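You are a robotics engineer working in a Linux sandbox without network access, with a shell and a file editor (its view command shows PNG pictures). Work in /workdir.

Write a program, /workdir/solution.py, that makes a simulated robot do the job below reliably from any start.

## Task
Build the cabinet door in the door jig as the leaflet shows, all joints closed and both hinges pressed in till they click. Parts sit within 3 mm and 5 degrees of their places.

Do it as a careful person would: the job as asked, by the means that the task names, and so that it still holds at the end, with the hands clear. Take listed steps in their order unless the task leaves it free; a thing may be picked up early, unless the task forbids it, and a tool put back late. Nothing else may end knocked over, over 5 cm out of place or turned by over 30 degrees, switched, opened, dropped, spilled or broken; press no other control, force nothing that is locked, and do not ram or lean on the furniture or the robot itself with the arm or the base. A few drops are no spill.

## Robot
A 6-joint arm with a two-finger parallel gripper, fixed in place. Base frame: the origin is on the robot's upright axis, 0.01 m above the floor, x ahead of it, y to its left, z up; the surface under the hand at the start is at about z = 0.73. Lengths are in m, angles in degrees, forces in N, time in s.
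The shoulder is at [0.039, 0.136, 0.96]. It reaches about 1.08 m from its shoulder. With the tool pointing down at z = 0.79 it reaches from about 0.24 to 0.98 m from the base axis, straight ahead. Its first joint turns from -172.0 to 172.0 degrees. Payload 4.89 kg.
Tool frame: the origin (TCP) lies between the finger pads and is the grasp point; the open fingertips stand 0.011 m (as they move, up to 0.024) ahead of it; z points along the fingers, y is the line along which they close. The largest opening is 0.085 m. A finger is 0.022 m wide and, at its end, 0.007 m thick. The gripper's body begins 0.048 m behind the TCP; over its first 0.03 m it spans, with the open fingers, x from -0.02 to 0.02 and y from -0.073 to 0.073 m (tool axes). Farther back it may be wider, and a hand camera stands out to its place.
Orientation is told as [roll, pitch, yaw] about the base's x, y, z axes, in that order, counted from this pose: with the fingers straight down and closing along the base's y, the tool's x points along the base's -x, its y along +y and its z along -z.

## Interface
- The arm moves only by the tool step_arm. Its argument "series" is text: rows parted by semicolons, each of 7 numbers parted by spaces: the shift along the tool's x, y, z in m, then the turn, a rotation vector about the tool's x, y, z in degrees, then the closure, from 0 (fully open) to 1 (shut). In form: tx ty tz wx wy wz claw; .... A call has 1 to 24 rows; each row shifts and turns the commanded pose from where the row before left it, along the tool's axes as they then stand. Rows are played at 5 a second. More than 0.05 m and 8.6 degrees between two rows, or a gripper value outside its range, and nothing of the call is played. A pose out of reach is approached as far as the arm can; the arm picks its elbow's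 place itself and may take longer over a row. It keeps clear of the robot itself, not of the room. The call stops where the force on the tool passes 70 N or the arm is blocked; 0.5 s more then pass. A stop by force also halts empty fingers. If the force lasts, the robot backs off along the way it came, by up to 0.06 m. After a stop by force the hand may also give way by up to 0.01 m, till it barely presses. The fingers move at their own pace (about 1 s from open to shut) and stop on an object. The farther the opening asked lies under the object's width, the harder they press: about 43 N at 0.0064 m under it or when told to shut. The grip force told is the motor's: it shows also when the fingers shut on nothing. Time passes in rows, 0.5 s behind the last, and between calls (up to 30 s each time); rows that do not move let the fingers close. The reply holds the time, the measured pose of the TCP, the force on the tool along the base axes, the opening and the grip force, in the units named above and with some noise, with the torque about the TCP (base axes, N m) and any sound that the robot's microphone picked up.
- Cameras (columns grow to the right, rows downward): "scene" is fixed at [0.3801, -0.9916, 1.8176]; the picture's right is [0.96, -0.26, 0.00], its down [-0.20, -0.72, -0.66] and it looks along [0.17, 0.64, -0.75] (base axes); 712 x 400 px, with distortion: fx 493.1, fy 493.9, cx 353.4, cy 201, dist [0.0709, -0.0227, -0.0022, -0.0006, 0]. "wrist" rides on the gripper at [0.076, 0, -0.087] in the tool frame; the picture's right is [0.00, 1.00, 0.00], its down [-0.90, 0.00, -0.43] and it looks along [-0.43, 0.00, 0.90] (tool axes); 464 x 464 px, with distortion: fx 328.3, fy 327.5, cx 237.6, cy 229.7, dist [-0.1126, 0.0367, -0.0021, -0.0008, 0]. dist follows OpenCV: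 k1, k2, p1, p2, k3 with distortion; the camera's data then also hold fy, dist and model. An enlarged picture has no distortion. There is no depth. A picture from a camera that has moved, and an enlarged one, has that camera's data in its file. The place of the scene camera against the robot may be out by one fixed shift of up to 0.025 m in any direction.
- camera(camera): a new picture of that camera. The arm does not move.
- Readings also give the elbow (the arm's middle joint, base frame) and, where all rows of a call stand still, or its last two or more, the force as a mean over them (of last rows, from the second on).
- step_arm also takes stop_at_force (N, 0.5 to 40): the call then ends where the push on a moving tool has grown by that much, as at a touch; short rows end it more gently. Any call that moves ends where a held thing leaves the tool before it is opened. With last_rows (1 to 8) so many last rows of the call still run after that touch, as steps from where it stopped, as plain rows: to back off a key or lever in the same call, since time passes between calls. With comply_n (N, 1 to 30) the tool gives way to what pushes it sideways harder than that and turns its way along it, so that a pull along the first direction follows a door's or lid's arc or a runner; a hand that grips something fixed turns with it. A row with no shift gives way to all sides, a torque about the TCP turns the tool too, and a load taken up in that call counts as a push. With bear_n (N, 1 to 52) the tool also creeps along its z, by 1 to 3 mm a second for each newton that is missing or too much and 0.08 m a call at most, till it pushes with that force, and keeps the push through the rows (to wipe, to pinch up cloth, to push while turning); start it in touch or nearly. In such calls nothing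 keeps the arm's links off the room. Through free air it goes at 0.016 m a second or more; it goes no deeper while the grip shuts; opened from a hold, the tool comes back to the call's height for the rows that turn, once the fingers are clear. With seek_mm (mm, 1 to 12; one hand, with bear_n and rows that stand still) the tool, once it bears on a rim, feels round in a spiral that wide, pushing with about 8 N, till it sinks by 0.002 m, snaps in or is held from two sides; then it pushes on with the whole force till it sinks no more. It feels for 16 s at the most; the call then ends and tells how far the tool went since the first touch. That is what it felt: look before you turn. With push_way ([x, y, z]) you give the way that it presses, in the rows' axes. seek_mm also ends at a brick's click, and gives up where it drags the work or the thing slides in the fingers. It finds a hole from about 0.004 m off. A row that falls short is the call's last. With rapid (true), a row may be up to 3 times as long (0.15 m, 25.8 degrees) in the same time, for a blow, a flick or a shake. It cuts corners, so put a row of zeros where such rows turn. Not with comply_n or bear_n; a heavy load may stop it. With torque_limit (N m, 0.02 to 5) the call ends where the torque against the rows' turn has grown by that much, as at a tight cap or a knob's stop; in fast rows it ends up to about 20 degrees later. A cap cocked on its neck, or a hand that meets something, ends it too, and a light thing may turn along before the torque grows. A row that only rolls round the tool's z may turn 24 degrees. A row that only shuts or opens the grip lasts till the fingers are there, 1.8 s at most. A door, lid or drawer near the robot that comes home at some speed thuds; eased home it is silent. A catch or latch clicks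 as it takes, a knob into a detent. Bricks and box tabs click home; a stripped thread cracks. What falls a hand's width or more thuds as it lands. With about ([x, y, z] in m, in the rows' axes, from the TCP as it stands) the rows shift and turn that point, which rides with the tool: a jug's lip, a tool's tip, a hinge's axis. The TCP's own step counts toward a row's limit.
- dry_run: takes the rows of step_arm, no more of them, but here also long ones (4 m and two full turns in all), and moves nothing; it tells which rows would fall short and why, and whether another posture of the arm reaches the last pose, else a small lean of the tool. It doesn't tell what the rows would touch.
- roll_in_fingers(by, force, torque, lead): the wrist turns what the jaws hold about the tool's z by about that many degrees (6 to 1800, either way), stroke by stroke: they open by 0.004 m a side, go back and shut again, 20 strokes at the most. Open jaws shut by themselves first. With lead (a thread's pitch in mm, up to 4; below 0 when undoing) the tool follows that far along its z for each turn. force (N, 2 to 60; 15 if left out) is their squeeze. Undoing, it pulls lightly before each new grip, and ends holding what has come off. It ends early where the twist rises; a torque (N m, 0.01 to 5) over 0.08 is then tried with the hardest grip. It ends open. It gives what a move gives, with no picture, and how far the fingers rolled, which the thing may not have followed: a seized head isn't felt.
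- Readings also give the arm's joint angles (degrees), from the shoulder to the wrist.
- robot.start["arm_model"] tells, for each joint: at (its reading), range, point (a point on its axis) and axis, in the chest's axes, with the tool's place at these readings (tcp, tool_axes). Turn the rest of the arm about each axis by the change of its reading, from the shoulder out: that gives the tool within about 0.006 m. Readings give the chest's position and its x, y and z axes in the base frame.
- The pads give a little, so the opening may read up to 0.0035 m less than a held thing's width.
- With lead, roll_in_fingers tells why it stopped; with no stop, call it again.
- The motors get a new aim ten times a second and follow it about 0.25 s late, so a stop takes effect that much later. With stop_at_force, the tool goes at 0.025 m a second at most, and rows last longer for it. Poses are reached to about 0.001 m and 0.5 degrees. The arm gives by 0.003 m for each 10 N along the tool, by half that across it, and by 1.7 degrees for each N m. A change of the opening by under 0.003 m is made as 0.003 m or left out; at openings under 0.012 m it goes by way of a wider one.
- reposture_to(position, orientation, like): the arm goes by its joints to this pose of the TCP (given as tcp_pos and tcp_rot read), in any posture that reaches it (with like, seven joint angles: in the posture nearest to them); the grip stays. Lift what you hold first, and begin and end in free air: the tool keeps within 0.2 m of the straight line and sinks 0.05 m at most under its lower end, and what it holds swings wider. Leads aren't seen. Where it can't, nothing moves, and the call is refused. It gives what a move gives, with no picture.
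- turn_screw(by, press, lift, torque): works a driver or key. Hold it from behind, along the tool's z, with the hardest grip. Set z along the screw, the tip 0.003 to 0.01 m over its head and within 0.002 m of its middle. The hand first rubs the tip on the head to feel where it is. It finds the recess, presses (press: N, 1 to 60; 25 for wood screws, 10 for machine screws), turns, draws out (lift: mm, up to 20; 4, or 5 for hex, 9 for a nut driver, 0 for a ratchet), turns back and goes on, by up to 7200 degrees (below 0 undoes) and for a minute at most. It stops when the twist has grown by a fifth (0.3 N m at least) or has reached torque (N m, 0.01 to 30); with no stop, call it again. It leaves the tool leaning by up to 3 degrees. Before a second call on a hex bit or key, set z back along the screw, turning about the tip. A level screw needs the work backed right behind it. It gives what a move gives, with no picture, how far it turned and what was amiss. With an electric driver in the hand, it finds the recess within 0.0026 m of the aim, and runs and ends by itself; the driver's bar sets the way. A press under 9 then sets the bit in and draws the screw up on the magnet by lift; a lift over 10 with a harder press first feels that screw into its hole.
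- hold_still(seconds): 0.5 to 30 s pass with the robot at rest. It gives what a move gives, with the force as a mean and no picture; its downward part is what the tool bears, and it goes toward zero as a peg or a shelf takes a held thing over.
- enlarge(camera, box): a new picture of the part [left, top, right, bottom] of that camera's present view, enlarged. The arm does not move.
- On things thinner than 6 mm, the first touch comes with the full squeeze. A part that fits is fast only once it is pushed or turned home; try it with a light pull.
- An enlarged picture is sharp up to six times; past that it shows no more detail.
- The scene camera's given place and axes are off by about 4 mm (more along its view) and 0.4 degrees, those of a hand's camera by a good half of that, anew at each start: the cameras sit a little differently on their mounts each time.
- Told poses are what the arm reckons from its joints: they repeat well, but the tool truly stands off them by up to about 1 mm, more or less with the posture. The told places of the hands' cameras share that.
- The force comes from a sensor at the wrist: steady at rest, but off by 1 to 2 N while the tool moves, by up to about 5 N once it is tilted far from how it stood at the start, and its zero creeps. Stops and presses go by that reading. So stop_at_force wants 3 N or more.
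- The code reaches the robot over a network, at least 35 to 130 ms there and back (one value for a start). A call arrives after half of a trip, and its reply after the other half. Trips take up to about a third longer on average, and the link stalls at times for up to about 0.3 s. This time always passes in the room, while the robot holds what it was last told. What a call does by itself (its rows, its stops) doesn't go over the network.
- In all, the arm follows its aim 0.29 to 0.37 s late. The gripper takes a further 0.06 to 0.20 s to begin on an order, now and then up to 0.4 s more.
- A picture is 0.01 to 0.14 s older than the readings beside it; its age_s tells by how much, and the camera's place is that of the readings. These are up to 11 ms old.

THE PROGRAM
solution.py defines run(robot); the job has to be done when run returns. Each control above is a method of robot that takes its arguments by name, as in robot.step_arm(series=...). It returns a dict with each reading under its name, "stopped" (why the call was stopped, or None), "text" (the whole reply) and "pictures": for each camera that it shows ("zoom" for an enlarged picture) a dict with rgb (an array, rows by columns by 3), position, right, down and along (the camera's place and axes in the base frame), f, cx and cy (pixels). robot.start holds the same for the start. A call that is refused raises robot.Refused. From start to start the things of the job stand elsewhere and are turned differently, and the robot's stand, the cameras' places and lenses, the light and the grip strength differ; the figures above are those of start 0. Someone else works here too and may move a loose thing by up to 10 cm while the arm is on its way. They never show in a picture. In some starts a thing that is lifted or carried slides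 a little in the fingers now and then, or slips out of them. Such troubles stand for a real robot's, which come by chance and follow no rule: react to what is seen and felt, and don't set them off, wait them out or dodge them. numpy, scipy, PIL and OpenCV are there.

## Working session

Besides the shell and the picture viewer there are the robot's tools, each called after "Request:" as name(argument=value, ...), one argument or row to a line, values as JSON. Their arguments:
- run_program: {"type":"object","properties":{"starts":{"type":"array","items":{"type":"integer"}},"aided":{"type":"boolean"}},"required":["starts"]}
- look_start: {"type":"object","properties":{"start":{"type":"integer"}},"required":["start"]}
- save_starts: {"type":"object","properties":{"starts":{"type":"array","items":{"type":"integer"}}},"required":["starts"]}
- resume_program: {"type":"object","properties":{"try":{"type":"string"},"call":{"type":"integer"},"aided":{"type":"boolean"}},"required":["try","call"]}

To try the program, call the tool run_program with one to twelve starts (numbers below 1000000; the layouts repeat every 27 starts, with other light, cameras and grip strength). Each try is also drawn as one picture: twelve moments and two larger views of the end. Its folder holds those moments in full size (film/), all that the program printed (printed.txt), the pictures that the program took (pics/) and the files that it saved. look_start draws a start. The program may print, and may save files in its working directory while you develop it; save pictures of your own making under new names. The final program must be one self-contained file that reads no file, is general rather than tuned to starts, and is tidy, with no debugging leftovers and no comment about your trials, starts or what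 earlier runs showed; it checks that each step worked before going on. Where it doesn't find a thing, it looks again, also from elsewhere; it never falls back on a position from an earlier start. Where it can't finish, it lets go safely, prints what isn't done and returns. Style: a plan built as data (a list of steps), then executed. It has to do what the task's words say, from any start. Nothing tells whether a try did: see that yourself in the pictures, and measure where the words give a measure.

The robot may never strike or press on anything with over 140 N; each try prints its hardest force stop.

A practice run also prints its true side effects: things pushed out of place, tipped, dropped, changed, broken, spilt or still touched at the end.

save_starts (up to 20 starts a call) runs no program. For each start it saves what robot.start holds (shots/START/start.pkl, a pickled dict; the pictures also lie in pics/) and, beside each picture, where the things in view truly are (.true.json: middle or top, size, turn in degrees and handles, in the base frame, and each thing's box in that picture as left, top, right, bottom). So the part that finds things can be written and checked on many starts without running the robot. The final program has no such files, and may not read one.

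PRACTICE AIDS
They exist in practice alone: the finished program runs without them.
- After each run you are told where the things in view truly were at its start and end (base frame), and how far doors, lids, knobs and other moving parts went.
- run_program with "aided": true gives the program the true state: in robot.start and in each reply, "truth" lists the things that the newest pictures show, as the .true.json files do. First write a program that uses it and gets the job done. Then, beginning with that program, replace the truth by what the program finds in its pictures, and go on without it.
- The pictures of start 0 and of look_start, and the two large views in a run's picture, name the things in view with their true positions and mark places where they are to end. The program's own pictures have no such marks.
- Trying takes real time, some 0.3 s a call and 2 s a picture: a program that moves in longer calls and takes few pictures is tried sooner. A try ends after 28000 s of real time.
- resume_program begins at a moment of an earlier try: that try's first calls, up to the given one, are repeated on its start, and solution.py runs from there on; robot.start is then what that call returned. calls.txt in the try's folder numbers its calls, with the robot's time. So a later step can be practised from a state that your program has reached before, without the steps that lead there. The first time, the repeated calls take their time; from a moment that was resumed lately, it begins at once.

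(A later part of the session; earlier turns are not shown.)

```bash
cd /workdir && sed -n 24,95p src/h_bench.py && cat src/i_grips.py src/j_hands.py
```

```text
def gazing(point, distance, yaw, pitch):
    """The tool pose that has the point amid the part of the picture that the fingers leave free."""
    camera = tool_down(yaw, pitch) @ CAMERA
    ray = unit(camera[:3, 2] - 0.2 * camera[:3, 1])
    return pose(camera[:3, :3], point - distance * ray) @ inv(CAMERA)


class Bench:
    """What stands where, and the looking and travelling that keep this knowledge fresh."""

    def __init__(self, robot):
        self.robot, self.arm, self.eye = robot, Arm(robot), Eye()
        self.things, self.level = [], 0.8
        self.side_camera = camera_pose(robot.start["pictures"]["scene"])
        self.tint = self.side_tint = self.jig = self.area = self.grip = self.last_seen = None
        self.stands = itertools.count()

    def all(self, *shapes):
        return [thing for thing in self.things if thing.shape in shapes]

    def loose(self, *shapes):
        return [thing for thing in self.all(*shapes) if thing.seat is None]

    @property
    def held(self):
        return next((thing for thing in self.things if thing.held), None)

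    def room(self, without=(), extra=()):
        things = [thing for thing in self.things if not thing.held and thing not in without]
        return Room(self.arm.kinematics, self.level, things + list(extra))

    def overhang(self, points):
        """How far these points stand out of the area that is known to be bench."""
        return (points[:, :2] @ self.area[:, :2].T + self.area[:, 2]).max()

    def check_hold(self):
        if "left the tool" in self.arm.reading["text"]:
            self.arm.wait(4)
        if self.held and self.arm.gap < self.grip.width * 0.6 - 1.5 * MM:
            self.lose(self.held, "slipped out of the fingers")

    def travel(self, goal):
        """Go to a tool pose by a free way; what is held stays over the bench if it can."""
        arm, thing = self.arm, self.held
        ways = self.room().routes(arm.aim, goal, arm.gap, boxes_of(thing) if thing else None)
        way = next(ways, None)
        if way is None:
            raise Setback("there is no free way for the arm")
        if thing:
            way = next((way for way in itertools.chain([way], itertools.islice(ways, 12))
                        if self.overhang(np.array([apply(T, thing.middle) for T in way])) < 0), way)
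            way = [between(arm.aim, way[0], 0.35), *way[:-1], between([arm.aim, *way][-2], goal, 0.65), goal]
        arrived = arm.play(way, rest=2)
        self.check_hold()
        if not arrived:
            raise Setback(f"the arm was stopped on its way ({arm.reading['stopped']})")

    def stand_clear(self):
        self.travel(moved(tool_down(), (0.42, 0.15, 1.15)))

    # ---- pictures

    def frame(self, name, camera, points, border):
        """The box of a camera's picture that holds these points, with a border of some pixels."""
        lens = self.robot.start["pictures"][name]
        size = np.array(lens["rgb"].shape[1::-1])
        local = apply(inv(camera), points)
        flat = np.clip(local[:, :2] / np.maximum(local[:, 2:], 0.02), -0.56 * size / lens["f"], 0.56 * size / lens["f"])
        square = (flat ** 2).sum(1, keepdims=True)
        pixels = lens["f"] * flat * (1 + lens["dist"][0] * square + lens["dist"][1] * square ** 2) + (lens["cx"], lens["cy"])
# ---------------------------------------------------------------- grips

Grip = namedtuple("Grip", "tool width inward cost")


def pinches(middle, size, closing, inward, offsets, tilts, depths):
    """Grips on a bar (mm), each with the tool's pose in the part's frame.

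    The fingers close along one of the bar's axes and come in along another, tilted about the first.
    Offsets along the third axis, tilts and depths come as {value: cost}.
    """
    width, lengthwise = np.abs(closing) @ size * MM, np.abs(np.cross(closing, inward))
    grips = []
    for offset, tilt, depth, side in itertools.product(offsets, tilts, depths, (1, -1)):
        sine, cosine = np.sin(np.radians(tilt)), np.cos(np.radians(tilt))
        along = cosine * inward + sine * lengthwise
        tip = middle + offset * lengthwise + (depth - 11 * abs(sine) - np.abs(inward) @ size / 2) * inward
        axes = np.c_[np.cross(side * closing, along), side * closing, along]
        tool = pose(axes, tip * MM - finger_reach(width) * along)
        grips.append(Grip(tool, width, inward, offsets[offset] + tilts[tilt] + depths[depth]))
    return grips


def either_way(costs):
    return {sign * value: cost for value, cost in costs.items() for sign in (1, -1)}


@functools.lru_cache(maxsize=None)
def grips_for(shape):
    """All grips on the shape, the best first."""
    origin, grips = np.zeros(3), []
    for way in (1, -1):
        if shape in (PLAIN_STILE, HINGE_STILE):
            size, tilts = (390, 19, 50), either_way({0: 0, 20: 1})
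            grips += pinches(origin, size, Y, way * Z, either_way({30: 0, 0: 1, 50: 2}), tilts, {22: 0, 14: 1})
            grips += pinches(origin, size, Z, way * Y, either_way({0: 0, 30: 0.2, 50: 2}), tilts, {12: 0})
        elif shape in (END_RAIL, CENTER_RAIL):
            size = (np.ptp(shape.corners[:, 0]) / MM, 19, 144)
            offsets, tilts = either_way({0: 0, 20: 0.2, 40: 0.8, 58: 2}), either_way({45: 0, 30: 0.1, 15: 0.2, 0: 0.2, 60: 1})
            grips += pinches(origin, size, X, way * Y, offsets, tilts, {16.5: 0, 12: 2, 7: 5, 5: 7})
            grips += pinches(origin, size, Y, way * X, offsets, tilts, {28: 0, 16: 1.5})
        elif shape is SLAT:
            size = (139, 6, 39.5)
            grips += pinches(origin, size, Y, way * Z, either_way({0: 0, 20: 2}), either_way({0: 0, 25: 3}), {16: 0, 11: 1})
            grips += pinches(origin, size, Z, way * Y, either_way({0: 0, 20: 0.5, 38: 2}), either_way({0: 0, 25: 2}), {11: 0, 4.5: 1})
        else:
            arm, size = np.array([0, -37, 8.5]), (17.5, 51, 13.9)
            tilts = {45: 0, 30: 0.5, 60: 0.5, 15: 1, 0: 1.5, -15: 2, -30: 2.5, -45: 3}
            grips += pinches(arm, size, X, way * Z, {10: 0, 0: 0.5, -10: 1.5}, tilts, {16: 0, 12: 1})
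    if shape is HINGE:
        grips += pinches(arm, size, X, Y, {0: 0}, either_way({0: 1, 20: 0.5, 40: 0}), {32: 0})
    return sorted(grips, key=lambda grip: grip.cost)


# ---------------------------------------------------------------- taking and putting

Hold = namedtuple("Hold", "grip twin rock opening start goal cost")
Drag = namedtuple("Drag", "tool gap vector")
SMALL_PARTS = END_RAIL, CENTER_RAIL, SLAT, HINGE
ROUND_THE_DOOR = Shape("room to work on the door", PALE, [block(440, (-70, 400), (-12, 250))], spacing=60)
SLIDES = ([(size * np.sin(way), size * np.cos(way), 0) for size in (5, 10) for way in np.arange(8) * np.pi / 4]
          + [(0, down, side * angle) for down in (0, 5) for side in (1, -1) for angle in (4, 9, 16)])


class Worker(Bench):
    """Takes loose parts up, keeps an eye on them in the hand and puts them down."""

    def __init__(self, robot):
        super().__init__(robot)
        self.taken_from = self.in_hand = self.last_support = self.doubted = None
        self.rack_drawn, self.laid_aside = 0.0, []

    # ---- choosing a hold

    def way_in(self, room, place, grip, wider=0.0):
        """(cost, opening, pose to start from) for taking a part at this place, or None."""
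        tool = place @ grip.tool
        if tool[2, 2] > -0.3 or room.clearance(tool, grip.width) < 1.2 * MM:
            return None
        for cost, spare in enumerate((18, 12, 8, 5)):
            opening = grip.width + spare * MM + wider
            for back in (-tool[:3, 2], -place[:3, :3] @ grip.inward, Z):
                path = [moved(tool, back * distance) for distance in (0, 0.015, 0.035, 0.06)]
                if room.passes(path, opening + 2 * MM, None, 1.2 * MM):
                    return cost + self.strain(tool), opening, path[-1]
        return None

    def strain(self, tool):
        """Grows from 0 as the arm nears the limits of its joints."""
        kinematics = self.arm.kinematics
        q = kinematics.angles(tool)
        return 2 * ramp(np.minimum(q - kinematics.low, kinematics.high - q), 10, 0).sum()

    def best_hold(self, thing, goal_for=lambda grip: (0, None), place=None, limit=np.inf, extra=()):
        """The best way to take the thing, or None. goal_for(grip) gives (cost, the thing's goal) or None."""
        room, place = self.room([thing], extra), thing.pose if place is None else place
        best, rocks = None, [(np.eye(4), 0)] + [(rock, 1) for rock in ROCKING.get(thing.shape, ())]
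        for grip in grips_for(thing.shape):
            if grip.cost >= limit:
                break
            ending = goal_for(grip)
            for twin, (rock, rocked) in itertools.product(thing.shape.twins, rocks) if ending else ():
                cost, gripped = grip.cost + ending[0] + 2 * rocked, place @ twin @ rock
                if cost >= limit or rocked and (grip.width > 0.03 or gripped[2, 2] < max(0.9, place[2, 2])):
                    continue
                entry = self.way_in(room, gripped, grip, 0.024 * rocked)
                if entry and cost + entry[0] < limit:
                    limit = cost + entry[0]
                    best = Hold(grip, twin, rock, *entry[1:], ending[1], limit)
        return best

    def free_places(self, thing):
        """Poses in which the thing would lie well clear of all else on the bench: the two handiest for each turn."""
        rack, = self.all(SLAT_BLOCK)
        reserved = [Thing(SLAT_BLOCK, rack.pose @ shift(y=y)) for y in (-0.15, 0.15)] + [Thing(ROUND_THE_DOOR, self.jig.pose)]
        others, places = self.room([thing], reserved).things, []
        postures = resting_poses(thing.shape)[{HINGE: slice(3), SLAT: slice(1, 2)}.get(thing.shape, slice(1))]
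        for posture, yaw in itertools.product(postures, range(0, 360, 30)):
            turned, spots = turn(Z, yaw) @ shift(*-apply(posture, thing.shape.middle)[:2]) @ posture, []
            for x, y in itertools.product(np.arange(0.45, 0.9, 0.035), np.arange(-0.6, 0.6, 0.035)):
                place = moved(turned, (x, y, self.level))
                if self.overhang(apply(place, thing.shape.corners)) < 0 and (gap := box_gap(boxes_of(thing, place), others)) > 0.015:
                    spots.append((np.linalg.norm(place[:3, 3] - thing.middle) - 12 * gap + 2 * abs(np.hypot(x, y) - 0.68), place))
            places += [place for _, place in sorted(spots, key=lambda pair: pair[0])[:8:7]]
        return places

    def onto(self, thing, places):
        """The goal_for of best_hold for putting the thing down at one of these (cost, place)."""
        room = self.room(without=[thing])

        def goal_for(grip):
            for cost, place in places:
                if entry := self.way_in(room, place, grip):
                    return cost + entry[0], place
            return None

        return goal_for

    def covering(self, shape, place, but=None):
        """The loose small parts that are in the way of lifting a shape from this place, the highest first."""
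        def blocks(other):
            gaps = [box_gap(boxes((shape.solids, moved(place, up * MM * Z))), boxes_of(other)) for up in (0, 6, 14, 25, 45)]
            return min(gaps) < min(gaps[0], 0) - 2 * MM

        return sorted((other for other in self.loose(*SMALL_PARTS) if other is not but and blocks(other)), key=lambda other: -other.middle[2])

    # ---- taking

    def refresh(self, thing):
        """Look at a loose part from close by."""
        shape, up = thing.shape, thing.pose[2, :3]
        two_ways = {END_RAIL: True, PLAIN_STILE: up[2] < 0.8, HINGE_STILE: min(up[1:]) > -0.8}.get(shape)
        sides = [side * (thing.pose @ GROOVES[shape])[:3, 0] for side in (1, -1) if two_ways]
        views = self.look_at(thing, 2, max(0.2, 1.6 * shape.radius), sides)
        places = [thing.pose, thing.pose @ turn(Y, 180)] if two_ways and not thing.groove_seen else [thing.pose]
        tried = [self.fitted(shape, place, views, reaches, instead=thing) for place in places for reaches in (FINE, COARSE + FINE[4:])]
        found, likeness = max(tried, key=lambda pair: pair[1])
        if likeness < believable(shape):
            self.lose(thing, "is not where it was")
        thing.pose = found.pose
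        if two_ways:
            if shape is not END_RAIL:
                views = self.look_at(thing, 2, 0.17, sides, enlarged=False)
            self.note_groove(thing, self.eye.groove_true(thing, views, self.things))

    @staticmethod
    def note_groove(board, evidence):
        """Add up what speaks for the side of a board's groove, and change sides if more speaks against it."""
        if board.groove_seen + evidence < 0:
            board.pose = board.pose @ turn(Y, 180)
        board.groove_seen = abs(board.groove_seen + evidence)

    def touch_down(self, way, free, force):
        """Edge along a way till the fingertips press with this force, against the reading in free air."""
        arm = self.arm
        for _ in range(4):
            arm.go(moved(arm.aim, 1.2 * MM * way), rest=2)
            if (free - arm.force) @ way > force:
                return

    def grasp(self, thing, hold):
        arm, grip, shape = self.arm, hold.grip, thing.shape
        thing.pose = thing.pose @ hold.twin
        arm.opening = hold.opening
        self.travel(hold.start)
        found, likeness = self.fitted(shape, thing.pose, self.snap(), FINE, instead=thing, leeway=spread(0.7, 0.5))
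        if likeness > 0.7 * believable(shape) and mismatch(shape, found.pose, thing.pose) < 4 * MM:
            thing.pose = found.pose
        elif thing is not self.doubted:
            self.doubted = thing
            raise Setback(f"the {shape.name} is not seen under the fingers")
        self.doubted = None
        tool = thing.pose @ hold.rock @ grip.tool
        arm.go(between(arm.aim, tool, 0.4))
        if not arm.go(tool, 4 * MM, rest=1, stop_at_force=10) and apart(arm.at, tool)[0] > 2 * MM:
            arm.go(hold.start)
            raise Setback(f"the fingers met something beside the {shape.name}")
        if shape is SLAT and grip.width > 0.02:
            arm.wait()
            self.touch_down(tool[:3, 2], arm.force, 1.5)
        arm.set_opening(0)
        if not -4 * MM < arm.gap - grip.width < 2 * MM:
            arm.set_opening(max(hold.opening, arm.gap + 4 * MM))
            arm.go(hold.start)
            raise Setback(f"the fingers missed the {shape.name}")
        self.grip, self.taken_from = grip, thing.pose
        thing.pose, thing.held = inv(arm.at) @ thing.pose @ hold.rock, True
        thing.pose = self.in_hand = moved(thing.pose, -Y * (thing.pose @ grip.tool)[1, 3])
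        self.last_support = 1.0

    def take(self, thing, hold):
        self.grasp(thing, hold)
        arm, room, load = self.arm, self.room(), boxes_of(thing)
        path = []
        for height in (0, 3, 8, 16, 30, 45, 55, *range(70, 220, 15)):
            clearance = room.clearance(tool := moved(arm.aim, height * MM * Z), arm.gap, load)
            if height > 3 and clearance < -0.02:
                break
            path.append(tool)
            if height >= 55 and clearance > 3 * MM:
                break
        arm.play(path)
        self.check_hold()

    # ---- holding

    def bands(self):
        """The held part's edge points in sight, parted into bands of the picture that are worth enlarging."""
        thing, camera = self.held, CAMERA @ self.eye.mount
        points = thing.shape.points[~thing.shape.hides(apply(inv(thing.pose), camera[:3, 3]), thing.shape.points)]
        local = apply(inv(camera) @ thing.pose, points)
        flat = local[:, :2] / np.maximum(local[:, 2:], 0.01)
        seen = np.abs(flat).max(1) < 0.68
        points, rows = points[seen], flat[seen, 1]
        count = np.ceil(np.ptp(rows) / 0.5)
        band = np.minimum((rows - rows.min()) * count // np.ptp(rows), count - 1)
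        return [apply(thing.place(self.arm.at), points[band == i]) for i in np.unique(band)]

    def sight_held(self, views):
        """Measure how the part sits in the fingers; it may have slid or turned between the pads."""
        thing, closing = self.held, np.abs(self.grip.tool[:3, 1])
        scene = [other for other in self.things if other is not thing]
        pads = shift(z=15 * MM)

        def tried(x, z, angle):
            start = shift(x * MM, 0, z * MM) @ pads @ turn(Y, angle) @ inv(pads) @ self.in_hand
            trial = Thing(thing.shape, start, held=True)
            self.eye.fit([trial], views, scene, FINE, {trial: spread(2 - 1.4 * closing, 0.3 + 1.2 * closing)})
            support = self.eye.joint_support(trial, views, scene)
            return support - 0.005 * np.linalg.norm((x, z, angle)), support, start, trial.pose

        tries = [tried(0, 0, 0)]
        if tries[0][1] < self.last_support - 0.06:
            tries += [tried(*slide) for slide in SLIDES]
        _, self.last_support, self.in_hand, thing.pose = max(tries, key=lambda result: result[0])

    def held_corners(self):
        return apply(self.arm.at, self.held.corners)

    # ---- putting down

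    def let_go(self, spare=10 * MM):
        """Open the fingers and draw them back."""
        thing, arm = self.held, self.arm
        thing.pose, thing.held = arm.at @ thing.pose, False
        arm.set_opening(min(OPEN, max(self.grip.width, arm.gap) + spare))
        arm.play([arm.aim @ shift(z=-back * MM) for back in (4, 10, 18, 30, 50)], rest=2)

    def put_down(self, place):
        thing, arm = self.held, self.arm
        self.travel(moved(place, 0.04 * Z) @ inv(thing.pose))
        self.sight_held(self.snap() + [self.side_view(self.held_corners())])
        arm.go(moved(place, 0.016 * Z) @ inv(thing.pose), 0.015, rest=2)
        arm.feed(-Z, [(10, 3), (10, 1.5)], 5)
        self.check_hold()
        self.let_go()

    # ---- dragging

    def touches(self, thing):
        """(tool pose, opening) with the fingertips on top of the thing, the steadiest first."""
        own, size = boxes_of(thing), np.ptp(thing.shape.corners, axis=0)
        along = thing.pose[:3, size.argmax()]
        for share, gap, pitch, yaw in itertools.product((0, 0.2, -0.2, 0.35, -0.35), (0.045, 0), (0, 10, -10, 22, -22, 35, -35), (90, -90, 0, 180)):
            if gap and (thing.shape is HINGE or yaw % 180 == 0 or abs(share) > 0.3):
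                continue
            tool = moved(tool_down(heading(along) + yaw, pitch), thing.middle + share * size.max() * along + 0.06 * Z)
            tool = tool @ shift(z=-finger_reach(gap))
            for _ in range(6):
                tool = moved(tool, -Z * (left := box_gap(carried(hand_boxes(round(gap / MM)), tool), own)))
            if left < 0.5 * MM:
                yield tool, gap

    def best_drag(self, thing):
        """The best way to drag a thing into the open and within reach, or None."""
        room, options = self.room([thing]), []
        along = thing.pose[:3, np.ptp(thing.shape.corners, axis=0).argmax()]
        least, farthest = min(box_gap(boxes_of(thing), room.things), 0) - 1.5 * MM, max(0, self.overhang(thing.corners))
        for angle in range(0, 360, 15):
            way = turn(Z, heading(along) + angle)[:3, 0]
            for length in np.arange(1, 25) * 5 * MM:
                place = moved(thing.pose, length * way)
                gap = box_gap(boxes_of(thing, place), room.things, 0.025)
                if gap < least or self.overhang(thing.corners + length * way) > farthest:
                    break
                if round(length / MM) in (30, 50, 80, 120):
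                    hold = self.best_hold(thing, place=place, limit=3)
                    options.append(((hold.cost if hold else 6) + 15 * length - 120 * gap + abs(way @ along), length * way))
        touches = [(tool, gap) for tool, gap in self.touches(thing)
                   if room.passes([tool, moved(tool, 0.02 * Z), moved(tool, 0.04 * Z)], gap, None, 2 * MM)]
        return next((Drag(tool, gap, vector) for _, vector in sorted(options, key=lambda pair: pair[0]) for tool, gap in touches
                     if room.passes(line(tool, moved(tool, vector), 0.01) + [moved(tool, vector + 0.04 * Z)], gap, None, 2 * MM)), None)

    def drag(self, thing, drag):
        """Press the fingertips lightly on the thing and draw it along."""
        arm = self.arm
        arm.opening = drag.gap
        self.travel(moved(drag.tool, 0.04 * Z))
        arm.go(moved(drag.tool, 8 * MM * Z), 0.015, rest=2)
        free = arm.force
        if not arm.feed(-Z, [(18, 1.5)], 6):
            self.touch_down(-Z, free, 6)
            before = arm.at[:3, 3]
            arm.feed(unit(drag.vector), [(np.linalg.norm(drag.vector) / MM, 5)], 25)
            thing.pose = moved(thing.pose, (arm.at[:3, 3] - before) * [1, 1, 0])
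        arm.go(moved(arm.aim, 0.04 * Z), 0.015)

    def racked(self):
        """The slats that stand in the slat block."""
        rack, = self.all(SLAT_BLOCK)
        return [slat for slat in self.loose(SLAT) if box_gap(boxes_of(slat), boxes_of(rack)) < -9 * MM]

    def slide_rack(self):
        """Draw the slat block near while some of its slats are out of reach, and slide it back afterwards."""
        rack, = self.all(SLAT_BLOCK)
        slats = self.racked()
        inward = -rack.pose[:3, 1] * np.sign(rack.pose[:3, 1] @ rack.middle)

        def in_reach(drawn, spare):
            def reached(slat):
                place = moved(slat.pose, (drawn - self.rack_drawn) * inward + 0.03 * Z)
                return any(self.arm.kinematics.angles(place @ grip.tool, -spare) is not None
                           for grip in grips_for(SLAT) if place[2, :3] @ grip.inward < -0.9)
            return all(map(reached, slats))

        length = next((drawn for drawn in np.arange(0, 0.1, 0.01) if in_reach(drawn, 10 if drawn else 6)), 0.1) - self.rack_drawn
        if not slats or abs(length) < 8 * MM or in_reach(self.rack_drawn, 5) and not in_reach(0, 6):
            return
        handle = max(slats, key=lambda slat: slat.middle @ inward)
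        self.refresh(handle)
        hold = self.best_hold(handle)
        if hold is None:
            raise Setback("the slat block cannot be slid along")
        self.grasp(handle, hold)
        before = self.arm.at[:3, 3]
        self.arm.feed(inward * np.sign(length), [(abs(length) / MM, 5)], 25)
        self.arm.go(moved(self.arm.aim, -2 * MM * inward * np.sign(length)))
        gone = (self.arm.at[:3, 3] - before) @ inward
        self.let_go()
        self.rack_drawn += gone
        for thing in {rack, *slats} - {handle}:
            thing.pose = moved(thing.pose, gone * inward)
        views = self.look_at(rack, 2, 0.33)
        self.eye.fit(slats, views, self.things, COARSE, {slat: spread((5, 3, 0.5), (0.3, 0.3, 2)) for slat in slats})
        if np.median([self.eye.likeness(slat, views, self.things) for slat in slats]) < believable(SLAT):
            self.lose(handle, "did not take its block along")
```

```bash
cd /workdir && cat src/k_build.py src/l_plan.py
```

```text
# ---------------------------------------------------------------- building

HOVER = 5
FAIR_COST = 6
LEANS = np.arange(-3.6, 3.7, 0.2)
DOOR = Shape("room for the door", PALE, [block(400, 40, (0, 250))], spacing=30)


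class Builder(Worker):
    """Puts the parts into their seats."""

    def __init__(self, robot):
        super().__init__(robot)
        self.target = None

    def seated(self, name):
        return next((thing for thing in self.things if thing.seat is SEATS[name]), None)

    # ---- fetching

    def coast(self, seat, grip_tool, gap, room):
        """How far (mm) before the seat the hand has to stop with this grip, or None if that is too far."""
        place, way = self.jig.pose @ seat.pose, self.jig.pose[:3, :3] @ seat.way
        for left in (*np.arange(0, seat.coast, 4), seat.coast):
            last = moved(place, -way * left * MM) @ grip_tool
            beyond = moved(last, way * (4 if left < seat.coast else 0) * MM)
            if room.passes([beyond, last @ shift(z=-0.025), last @ shift(z=-0.05)], gap + 5 * MM, None, 1 * MM):
                return left
        return None

    def into(self, seat, thing):
        """The goal_for of best_hold for a seat. Grips that keep the joint out of the camera's sight cost more."""
        place, way = self.jig.pose @ seat.pose, self.jig.pose[:3, :3] @ seat.way
        joint = apply(self.jig.pose, np.mean(list(seat.joints.values()), 0) * MM)
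        room, known = self.room(without=[thing]), {}

        def judged(grip):
            hovers = [moved(place, -way * (seat.stroke + out) * MM) @ grip.tool for out in (HOVER, 25)]
            left = self.coast(seat, grip.tool, grip.width, room) if room.passes(hovers, grip.width, None, 2 * MM) else None
            if left is None:
                return None
            sight = unit(apply(inv(hovers[0] @ CAMERA), joint))[1]
            if seat.shape in (PLAIN_STILE, HINGE_STILE, HINGE):
                blind = grip.tool[:3, 0] @ grip.tool[:3, 3] > 0.01
            else:
                blind = ramp(sight, 0.3, 0.5) + ramp(-sight, 0.45, 0.6)
            return self.strain(hovers[0]) + 3 * blind + left / 100, place

        def goal_for(grip):
            if id(grip) not in known:
                known[id(grip)] = judged(grip)
            return known[id(grip)]

        return goal_for

    def hold_aside(self, thing, limit):
        """A hold for laying the thing where it can be taken for its seat at a cost under the limit, or None.

        With no limit, a place from which it has to be laid aside once more will also do.
        """
        goals = [self.into(seat, thing) for seat in SEATS.values() if seat.shape is thing.shape and not self.seated(seat.name)]
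        places = self.free_places(thing)
        for _ in range(1 if limit < np.inf else 3):
            holds = [[self.best_hold(thing, goal_for, place, limit=2 * FAIR_COST) for goal_for in goals] for place in places]
            rated = [(np.mean([hold.cost if hold else 2 * FAIR_COST for hold in row]), place)
                     for row, place in zip(holds, places) if any(row)]
            goals = [self.onto(thing, sorted((pair for pair in rated if pair[0] < limit), key=lambda pair: pair[0]))]
            if hold := self.best_hold(thing, goals[0]):
                return hold
        return None

    def move_aside(self, thing, limit=np.inf, waiting=()):
        """(part, hold) for laying the thing aside, or for first laying aside what hinders that; or None."""
        hindering = self.covering(thing.shape, thing.pose, but=thing)
        if not set(hindering) - set(waiting) and thing.shape in SMALL_PARTS and self.laid_aside.count(thing) < 4:
            if hold := self.hold_aside(thing, limit):
                return thing, hold
        gaps = {other: box_gap(boxes_of(thing), boxes_of(other)) for other in self.loose(*SMALL_PARTS) if other is not thing}
        for other in hindering + [other for other in sorted(gaps, key=gaps.get) if gaps[other] < 0.02]:
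            if other not in waiting and (move := self.move_aside(other, waiting=(thing, *waiting))):
                return move
        return None

    def door_gap(self, part):
        return box_gap(boxes_of(part), boxes((DOOR.solids, self.jig.pose)), 0.1)

    def cramped(self, part):
        """Whether the part lies where the door will stand, or so near it that the hand would not get at it."""
        gap = self.door_gap(part)
        return gap < 0 or gap < 0.1 and not self.best_hold(part, limit=3, extra=[Thing(DOOR, self.jig.pose)])

    def best_part(self, seat):
        """(part, hold) for the seat. Parts in the door's way go first, then stray slats, then the far ones."""
        def rank(choice):
            part, hold = choice
            urgency = 0 if part.shape is not SLAT else 20 * np.linalg.norm(part.middle[:2]) if part in self.racked() else 30
            return hold.cost - urgency - 40 * (self.door_gap(part) < 0)

        holds = [(part, self.best_hold(part, self.into(seat, part))) for part in self.loose(seat.shape)
                 if not self.covering(part.shape, part.pose, but=part)]
        return min((choice for choice in holds if choice[1]), key=rank, default=(None, None))

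    def next_move(self, seat):
        """(part, hold or drag, the seat it goes to or None) for the next thing to do toward filling the seat."""
        part, hold = self.best_part(seat)
        for other in sorted(self.loose(*SMALL_PARTS), key=lambda other: -other.middle[2]):
            own_kind = other.shape is seat.shape
            if other is not part and other not in self.racked() and (self.door_gap(other) < 0 if own_kind else self.cramped(other)):
                if move := self.move_aside(other):
                    return *move, None
                if self.laid_aside.count(other) < 4 and (drag := self.best_drag(other)):
                    return other, drag, None
        cost = hold.cost if hold else np.inf
        for other in self.loose(seat.shape) if cost > FAIR_COST else ():
            if other not in self.racked() and (move := self.move_aside(other, cost - 1.5)):
                return *move, None
        for target in [seat, *DETOURS.get(seat.shape, ())]:
            part, hold = (part, hold) if target is seat else self.best_part(target)
            if hold:
                return part, hold, target
        awkward = [other for part in self.loose(seat.shape) for other in self.covering(part.shape, part.pose, but=part) + [part]]
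        return next(((part, drag, None) for part in awkward if (drag := self.best_drag(part))), (awkward[0], None, None))

    def fetch(self, seat):
        """Take a part for the seat, after laying aside what is in the way or lies awkwardly."""
        if seat.shape is SLAT:
            self.slide_rack()
        seen = []
        for _ in range(30):
            thing, means, self.target = self.next_move(seat)
            if thing not in seen:
                self.refresh(thing)
                seen.append(thing)
                continue
            if means is None:
                self.lose(thing, "cannot be gripped as it lies")
            if isinstance(means, Drag):
                self.drag(thing, means)
            else:
                self.take(thing, means)
                if self.target:
                    return
                self.put_down(means.goal)
            self.laid_aside.append(thing)
            seen.clear()
        raise Setback(f"no {seat.shape.name} came to lie handy")

    # ---- lining up

    def aim_for(self, seat):
        """Where the seat is now, by the parts that receive it."""
        frames = [self.seated(name).pose @ inv(SEATS[name].pose) for name in seat.joints]
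        if len(frames) == 1:
            return frames[0] @ seat.pose
        drawn = np.array(list(seat.joints.values())) * MM
        errors = np.array([apply(inv(self.jig.pose) @ T, point) for T, point in zip(frames, drawn)]) - drawn
        slant = np.polyfit(drawn[:, 0], errors[:, 1], 1)[0]
        errors[:, 1] -= slant * (drawn[:, 0] - seat.pose[0, 3])
        return self.jig.pose @ shift(*(errors.min(0) + errors.max(0)) / 2) @ seat.pose @ turn(Z, np.degrees(slant))

    def sight_door(self, views):
        """Fit the frame built so far, and set the fixed camera's view right against the hand camera's.

        Returns what turns true poses into those that the arm reckons in this posture.
        """
        built = [thing for thing in self.things if thing.seat and thing.shape not in (SLAT, HINGE)]
        leeway = {thing: spread((0.7, 0.45, 0.2), 0.12) for thing in built} | {self.jig: FIXED}

        def lean_by(degrees):
            for thing in self.things:
                if thing.seat and thing is not self.jig:
                    thing.pose = self.jig.pose @ turn(X, degrees) @ thing.seat.pose
            return sum(self.eye.support(thing, views, self.things) for thing in built if thing.shape is HINGE_STILE)

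        lean_by(max(LEANS, key=lean_by) if self.seated("hinge stile") else 0)
        off = self.eye.fit(built, views, self.things, FINE, leeway, sway=spread(0.6, 0.1))
        camera, side = self.eye.camera(views[0]), views[-1]
        reckoned = camera @ inv(off[views[0].stand]) @ inv(camera)
        side.told = reckoned @ side.told @ off[SIDE_STAND]
        return reckoned

    def line_up(self, seat, nudge):
        """Bring the held part just before its seat, seeing it with the parts that receive it. Returns its goal."""
        thing, arm = self.held, self.arm
        way = self.jig.pose[:3, :3] @ seat.way
        drawn = np.array(list(seat.joints.values())) * MM
        tips = apply(inv(seat.pose), drawn + seat.way * seat.stroke * MM)
        tolerance = (0.8 if seat.shape is SLAT else 0.45) * MM
        for attempt in range(5):
            joints = [apply(self.jig.pose, point + block(50, 24, 40).corners) for point in drawn]
            views = self.snap(*self.bands(), *joints) + [self.side_view(np.vstack([self.held_corners(), *joints]))]
            place = self.sight_door(views) @ self.aim_for(seat) @ nudge
            self.sight_held(views)
            if seat.shape is END_RAIL and self.eye.groove_true(thing, views, self.things) < -0.5:
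                self.put_back()
                self.note_groove(thing, -thing.groove_seen - 1)
                raise Setback("the rail was held with its groove outward")
            hover = moved(place, -way * (seat.stroke + HOVER) * MM)
            miss = apply(hover, tips) - apply(thing.place(arm.at), tips)
            aside = np.linalg.norm(np.cross(miss, way), axis=1).max()
            if aside < tolerance * (1 + attempt / 3) and np.abs(miss @ way).max() < 1.5 * MM:
                break
            arm.settle(hover @ inv(thing.pose), apply(thing.pose, tips), way, 0.7 * tolerance)
            self.check_hold()
        return place

    # ---- joining

    def lower(self, seat, nudge):
        """Try to slide the held part down into its seat. True if it may be let go."""
        thing, arm = self.held, self.arm
        place = self.line_up(seat, nudge)
        start, force, torque = arm.aim, arm.force, arm.torque
        coast = self.coast(seat, inv(thing.pose), self.grip.width, self.room())
        coast = seat.coast if coast is None else coast

        def left():
            return (thing.place(arm.at)[2, 3] - place[2, 3]) / MM

        length = left() - coast + (0 if coast else 4)
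        entry = min(length, HOVER + 6)
        landing = 0 if coast else 8
        arm.feed(-Z, [(entry, 1.5), (length - entry - landing, 4), (landing, 1.5)], 4 if seat.coast else 8)
        arm.wait()
        self.check_hold()
        hangs_free = np.linalg.norm(arm.force - force) < 3 and np.linalg.norm(arm.torque - torque) < 0.2
        if left() < coast + 2 and (hangs_free or not coast):
            return True
        arm.go(start, 6 * MM, rest=2)
        return False

    def press(self, seat, nudge):
        """Try to push the held hinge into its bore till it clicks, following the door as it leans back."""
        thing, arm, way = self.held, self.arm, self.jig.pose[:3, 1]
        tip = shift(y=seat.stroke * MM)
        lead = nudge @ shift(z=0.4 * MM) @ tip @ turn(X, -3.5) @ inv(tip)
        place = self.line_up(seat, lead)
        start, force, arm.heard = arm.aim, arm.force, ""

        def push():
            return (force - arm.force) @ way

        def advance(length):
            gone = ((arm.aim @ thing.pose)[:3, 3] - (start @ thing.pose)[:3, 3]) @ way + length * MM
            arm.go(moved(start @ thing.pose @ turn(X, -0.11 * push()), way * gone) @ inv(thing.pose), 2 * MM)

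        arm.feed(way, [(42, 1.5)], 5)
        if (thing.place(arm.at)[:3, 3] - place[:3, 3]) @ way > 10 * MM:
            for _ in range(24):
                if "snap" in arm.heard or push() > 48 or arm.gap < 2 * MM:
                    break
                advance(3)
        for _ in range(20):
            if push() < 1.5:
                break
            advance(-np.clip(push() / 2, 2.5, 6))
        self.check_hold()
        if "snap" in arm.heard:
            upright = self.jig.pose @ seat.pose
            upright[2, 3] = (place @ inv(lead))[2, 3]
            arm.go(upright @ inv(thing.pose), 2 * MM, rest=2, stop_at_force=8)
            return True
        arm.go(start, 3 * MM, rest=2)
        return False

    def install(self, name):
        """Fetch a part for this seat, join it and see that it sits there."""
        seat = SEATS[name]
        if not self.seated(name):
            if self.held and not self.target:
                self.put_down(self.taken_from)
            if not self.held:
                self.fetch(seat)
            thing, target, way = self.held, self.target, self.jig.pose[:3, :3] @ seat.way
            self.travel(moved(self.jig.pose @ target.pose, -way * (target.stroke + 25) * MM) @ inv(thing.pose))
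            join = self.press if seat.shape is HINGE else self.lower
            if not any(join(target, nudge) for nudge in nudges(seat)):
                self.put_back()
                raise Setback(f"the {name} would not go in")
            self.let_go(5 * MM if abs(self.arm.at[2, 1]) > 0.7 else 12 * MM)
            thing.pose = self.jig.pose @ target.pose
            if target is not seat:
                raise Setback(f"the {name} was set down to be gripped anew")
            thing.seat = seat
        self.inspect(self.seated(name))

    def put_back(self):
        """Put the held part down where it came from; a slat is laid flat on free bench."""
        thing, places = self.held, [self.taken_from]
        if thing is None:
            return
        if thing.shape is SLAT:
            places = [place @ turn(X, roll) for place in self.free_places(thing) for roll in (0, 55, -55)]
            places = [laid(SLAT, place, self.level) for place in places]
        room = self.room()
        self.put_down(next((place for place in places if self.way_in(room, place, self.grip)), self.taken_from))

    # ---- checking

    def door_views(self, thing, seat, side=-Y):
        """Views of both cameras on a part of the door, with the frame round it."""
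        views = self.look_at(thing, 1, max(0.22, 1.6 * thing.shape.radius), [self.jig.pose[:3, :3] @ side])
        joints = apply(self.jig.pose, np.array(list(seat.joints.values())) * MM)
        return views + [self.side_view(np.vstack([thing.corners, joints]))]

    def sight_joined(self, thing, seat, side):
        """Whether the part is seen in its seat; and if not, where it is seen on its way there, or None."""
        views, scene = self.door_views(thing, seat, side), [other for other in self.things if other is not thing]
        home, way = self.sight_door(views) @ self.aim_for(seat), self.jig.pose[:3, :3] @ seat.way
        trials = [Thing(thing.shape, moved(home, -short * MM * way)) for short in np.arange(0, seat.stroke + 4, 4)]
        if thing.shape is SLAT:
            judge, least, lead = self.eye.topmost, 0.45, 0.3
        else:
            judge, least, lead = self.eye.joint_support, 0.53, 0.1
            for trial in trials:
                self.eye.fit([trial], views, scene, FINE, {trial: spread(1.5, 1)})
        merits = {trial: judge(trial, views, scene) for trial in trials}
        at_home = max([merits[trial] for trial in trials if mismatch(thing.shape, trial.pose, home) < 3.5 * MM], default=0)
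        best = max(trials, key=merits.get)
        return at_home > max(least, merits[best] - lead), best.pose if merits[best] > least else None

    def inspect(self, thing):
        """See that the part sits in its seat. One that stands short of it counts as loose again."""
        seat, thing.seat, self.target, places = thing.seat, None, None, []
        for side in (-Y, X - Y, -X - Y):
            at_home, place = self.sight_joined(thing, seat, unit(side))
            if at_home:
                thing.seat = seat
                return
            places += [] if place is None else [place]
        if not places:
            self.lose(thing, "is not in its seat")
        thing.pose = places[0]
        raise Setback(f"the {seat.name} has to be set in anew")

    def true_up(self):
        """Stand the door upright between the fingers and press its joints closed."""
        arm, stile = self.arm, self.seated("hinge stile")
        stile.pose = self.jig.pose @ stile.seat.pose
        hold = self.best_hold(stile, lambda grip: (0, None) if abs(grip.tool[0, 3]) < MM else None)
        if hold is None:
            raise Setback("the hand cannot get at the top of the door")
        arm.opening = 0.055
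        self.travel(hold.start)
        arm.go(stile.pose @ hold.grip.tool, 4 * MM, rest=1, stop_at_force=10)
        for opening in (0.04, 0.03, 0.025, 0):
            arm.set_opening(opening)
        arm.feed(-Z, [(15, 1.5)], 20)
        arm.wait()
        arm.go(moved(arm.aim, 0.3 * MM * max(arm.force[2], 0) * Z), 2 * MM, rest=2)
        for opening in (0.022, 0.026, 0.04):
            arm.set_opening(opening)
        arm.go(hold.start, 0.01)

    def check_door(self):
        """See that the door stands upright with its joints closed; its top tells."""
        stile = self.seated("hinge stile")
        views = self.door_views(stile, stile.seat)
        reckoned = self.sight_door(views)
        seen = Thing(HINGE_STILE, reckoned @ stile.pose)
        self.eye.fit([seen], views, [other for other in self.things if other is not stile], COARSE[3:] + FINE, {seen: spread(3, 1)})
        off = mismatch(HINGE_STILE, seen.pose, reckoned @ self.jig.pose @ stile.seat.pose)
        if off > 2 * MM:
            self.true_up()
            raise Setback(f"the top of the door stood {off / MM:.1f} mm out and was trued up")

    # ---- setbacks

    def recover(self):
        """Get into a state from which a step can be tried again."""
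        self.arm.wait(3)
        self.check_hold()
        if self.last_seen is None:
            return
        seat = self.target and SEATS[self.target.name]
        if seat and np.linalg.norm((self.last_seen - apply(self.jig.pose @ seat.pose, seat.shape.middle))[:2]) < 0.012:
            fallen_in = Thing(seat.shape, self.jig.pose @ seat.pose)
            fallen_in.seat, self.last_seen = seat, None
            self.things.append(fallen_in)
        else:
            self.find_again()


def nudges(seat):
    """Small changes of the aim, in the part's frame, to try one after the other."""
    across = np.cross(seat.way, X)
    steps = [1.5 * across, -1.5 * across, 2 * X, -2 * X, 3 * across, -3 * across]
    if seat.shape is PLAIN_STILE:
        steps = [2 * X, -2 * X, 4 * X, -4 * X, *steps[:2]]
    turns = [turn(Z, 0.6), turn(Z, -0.6)] if seat.shape is HINGE_STILE else []
    return [np.eye(4), np.eye(4), *turns, *[shift(*step * MM) for step in steps]]


# ---------------------------------------------------------------- the plan

Step = namedtuple("Step", "title action arguments")
TRIES = 12
PLAN = [
    Step("find the jig and the parts", Builder.survey, ()),
    *[Step(f"fit the {name}", Builder.install, (name,)) for name in list(SEATS)[1:]],
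    Step("check the door", Builder.check_door, ()),
    Step("take the hand away", Builder.stand_clear, ()),
]
RETREAT = [Step("put down what is held", Builder.put_back, ()), PLAN[-1]]


def carry_out(builder, step, tries):
    """True once the step has worked."""
    for attempt in range(tries):
        try:
            if attempt:
                builder.recover()
            step.action(builder, *step.arguments)
            return True
        except (Setback, GiveUp, builder.robot.Refused) as why:
            print(f"{step.title}: {why}")
            if isinstance(why, GiveUp):
                break
    return False


def run(robot):
    builder = Builder(robot)
    for index, step in enumerate(PLAN):
        if not carry_out(builder, step, TRIES):
            for last_step in RETREAT:
                carry_out(builder, last_step, 1)
            print("Not done: " + "; ".join(left.title for left in PLAN[index:]))
            return
    print("The door is built.")
```

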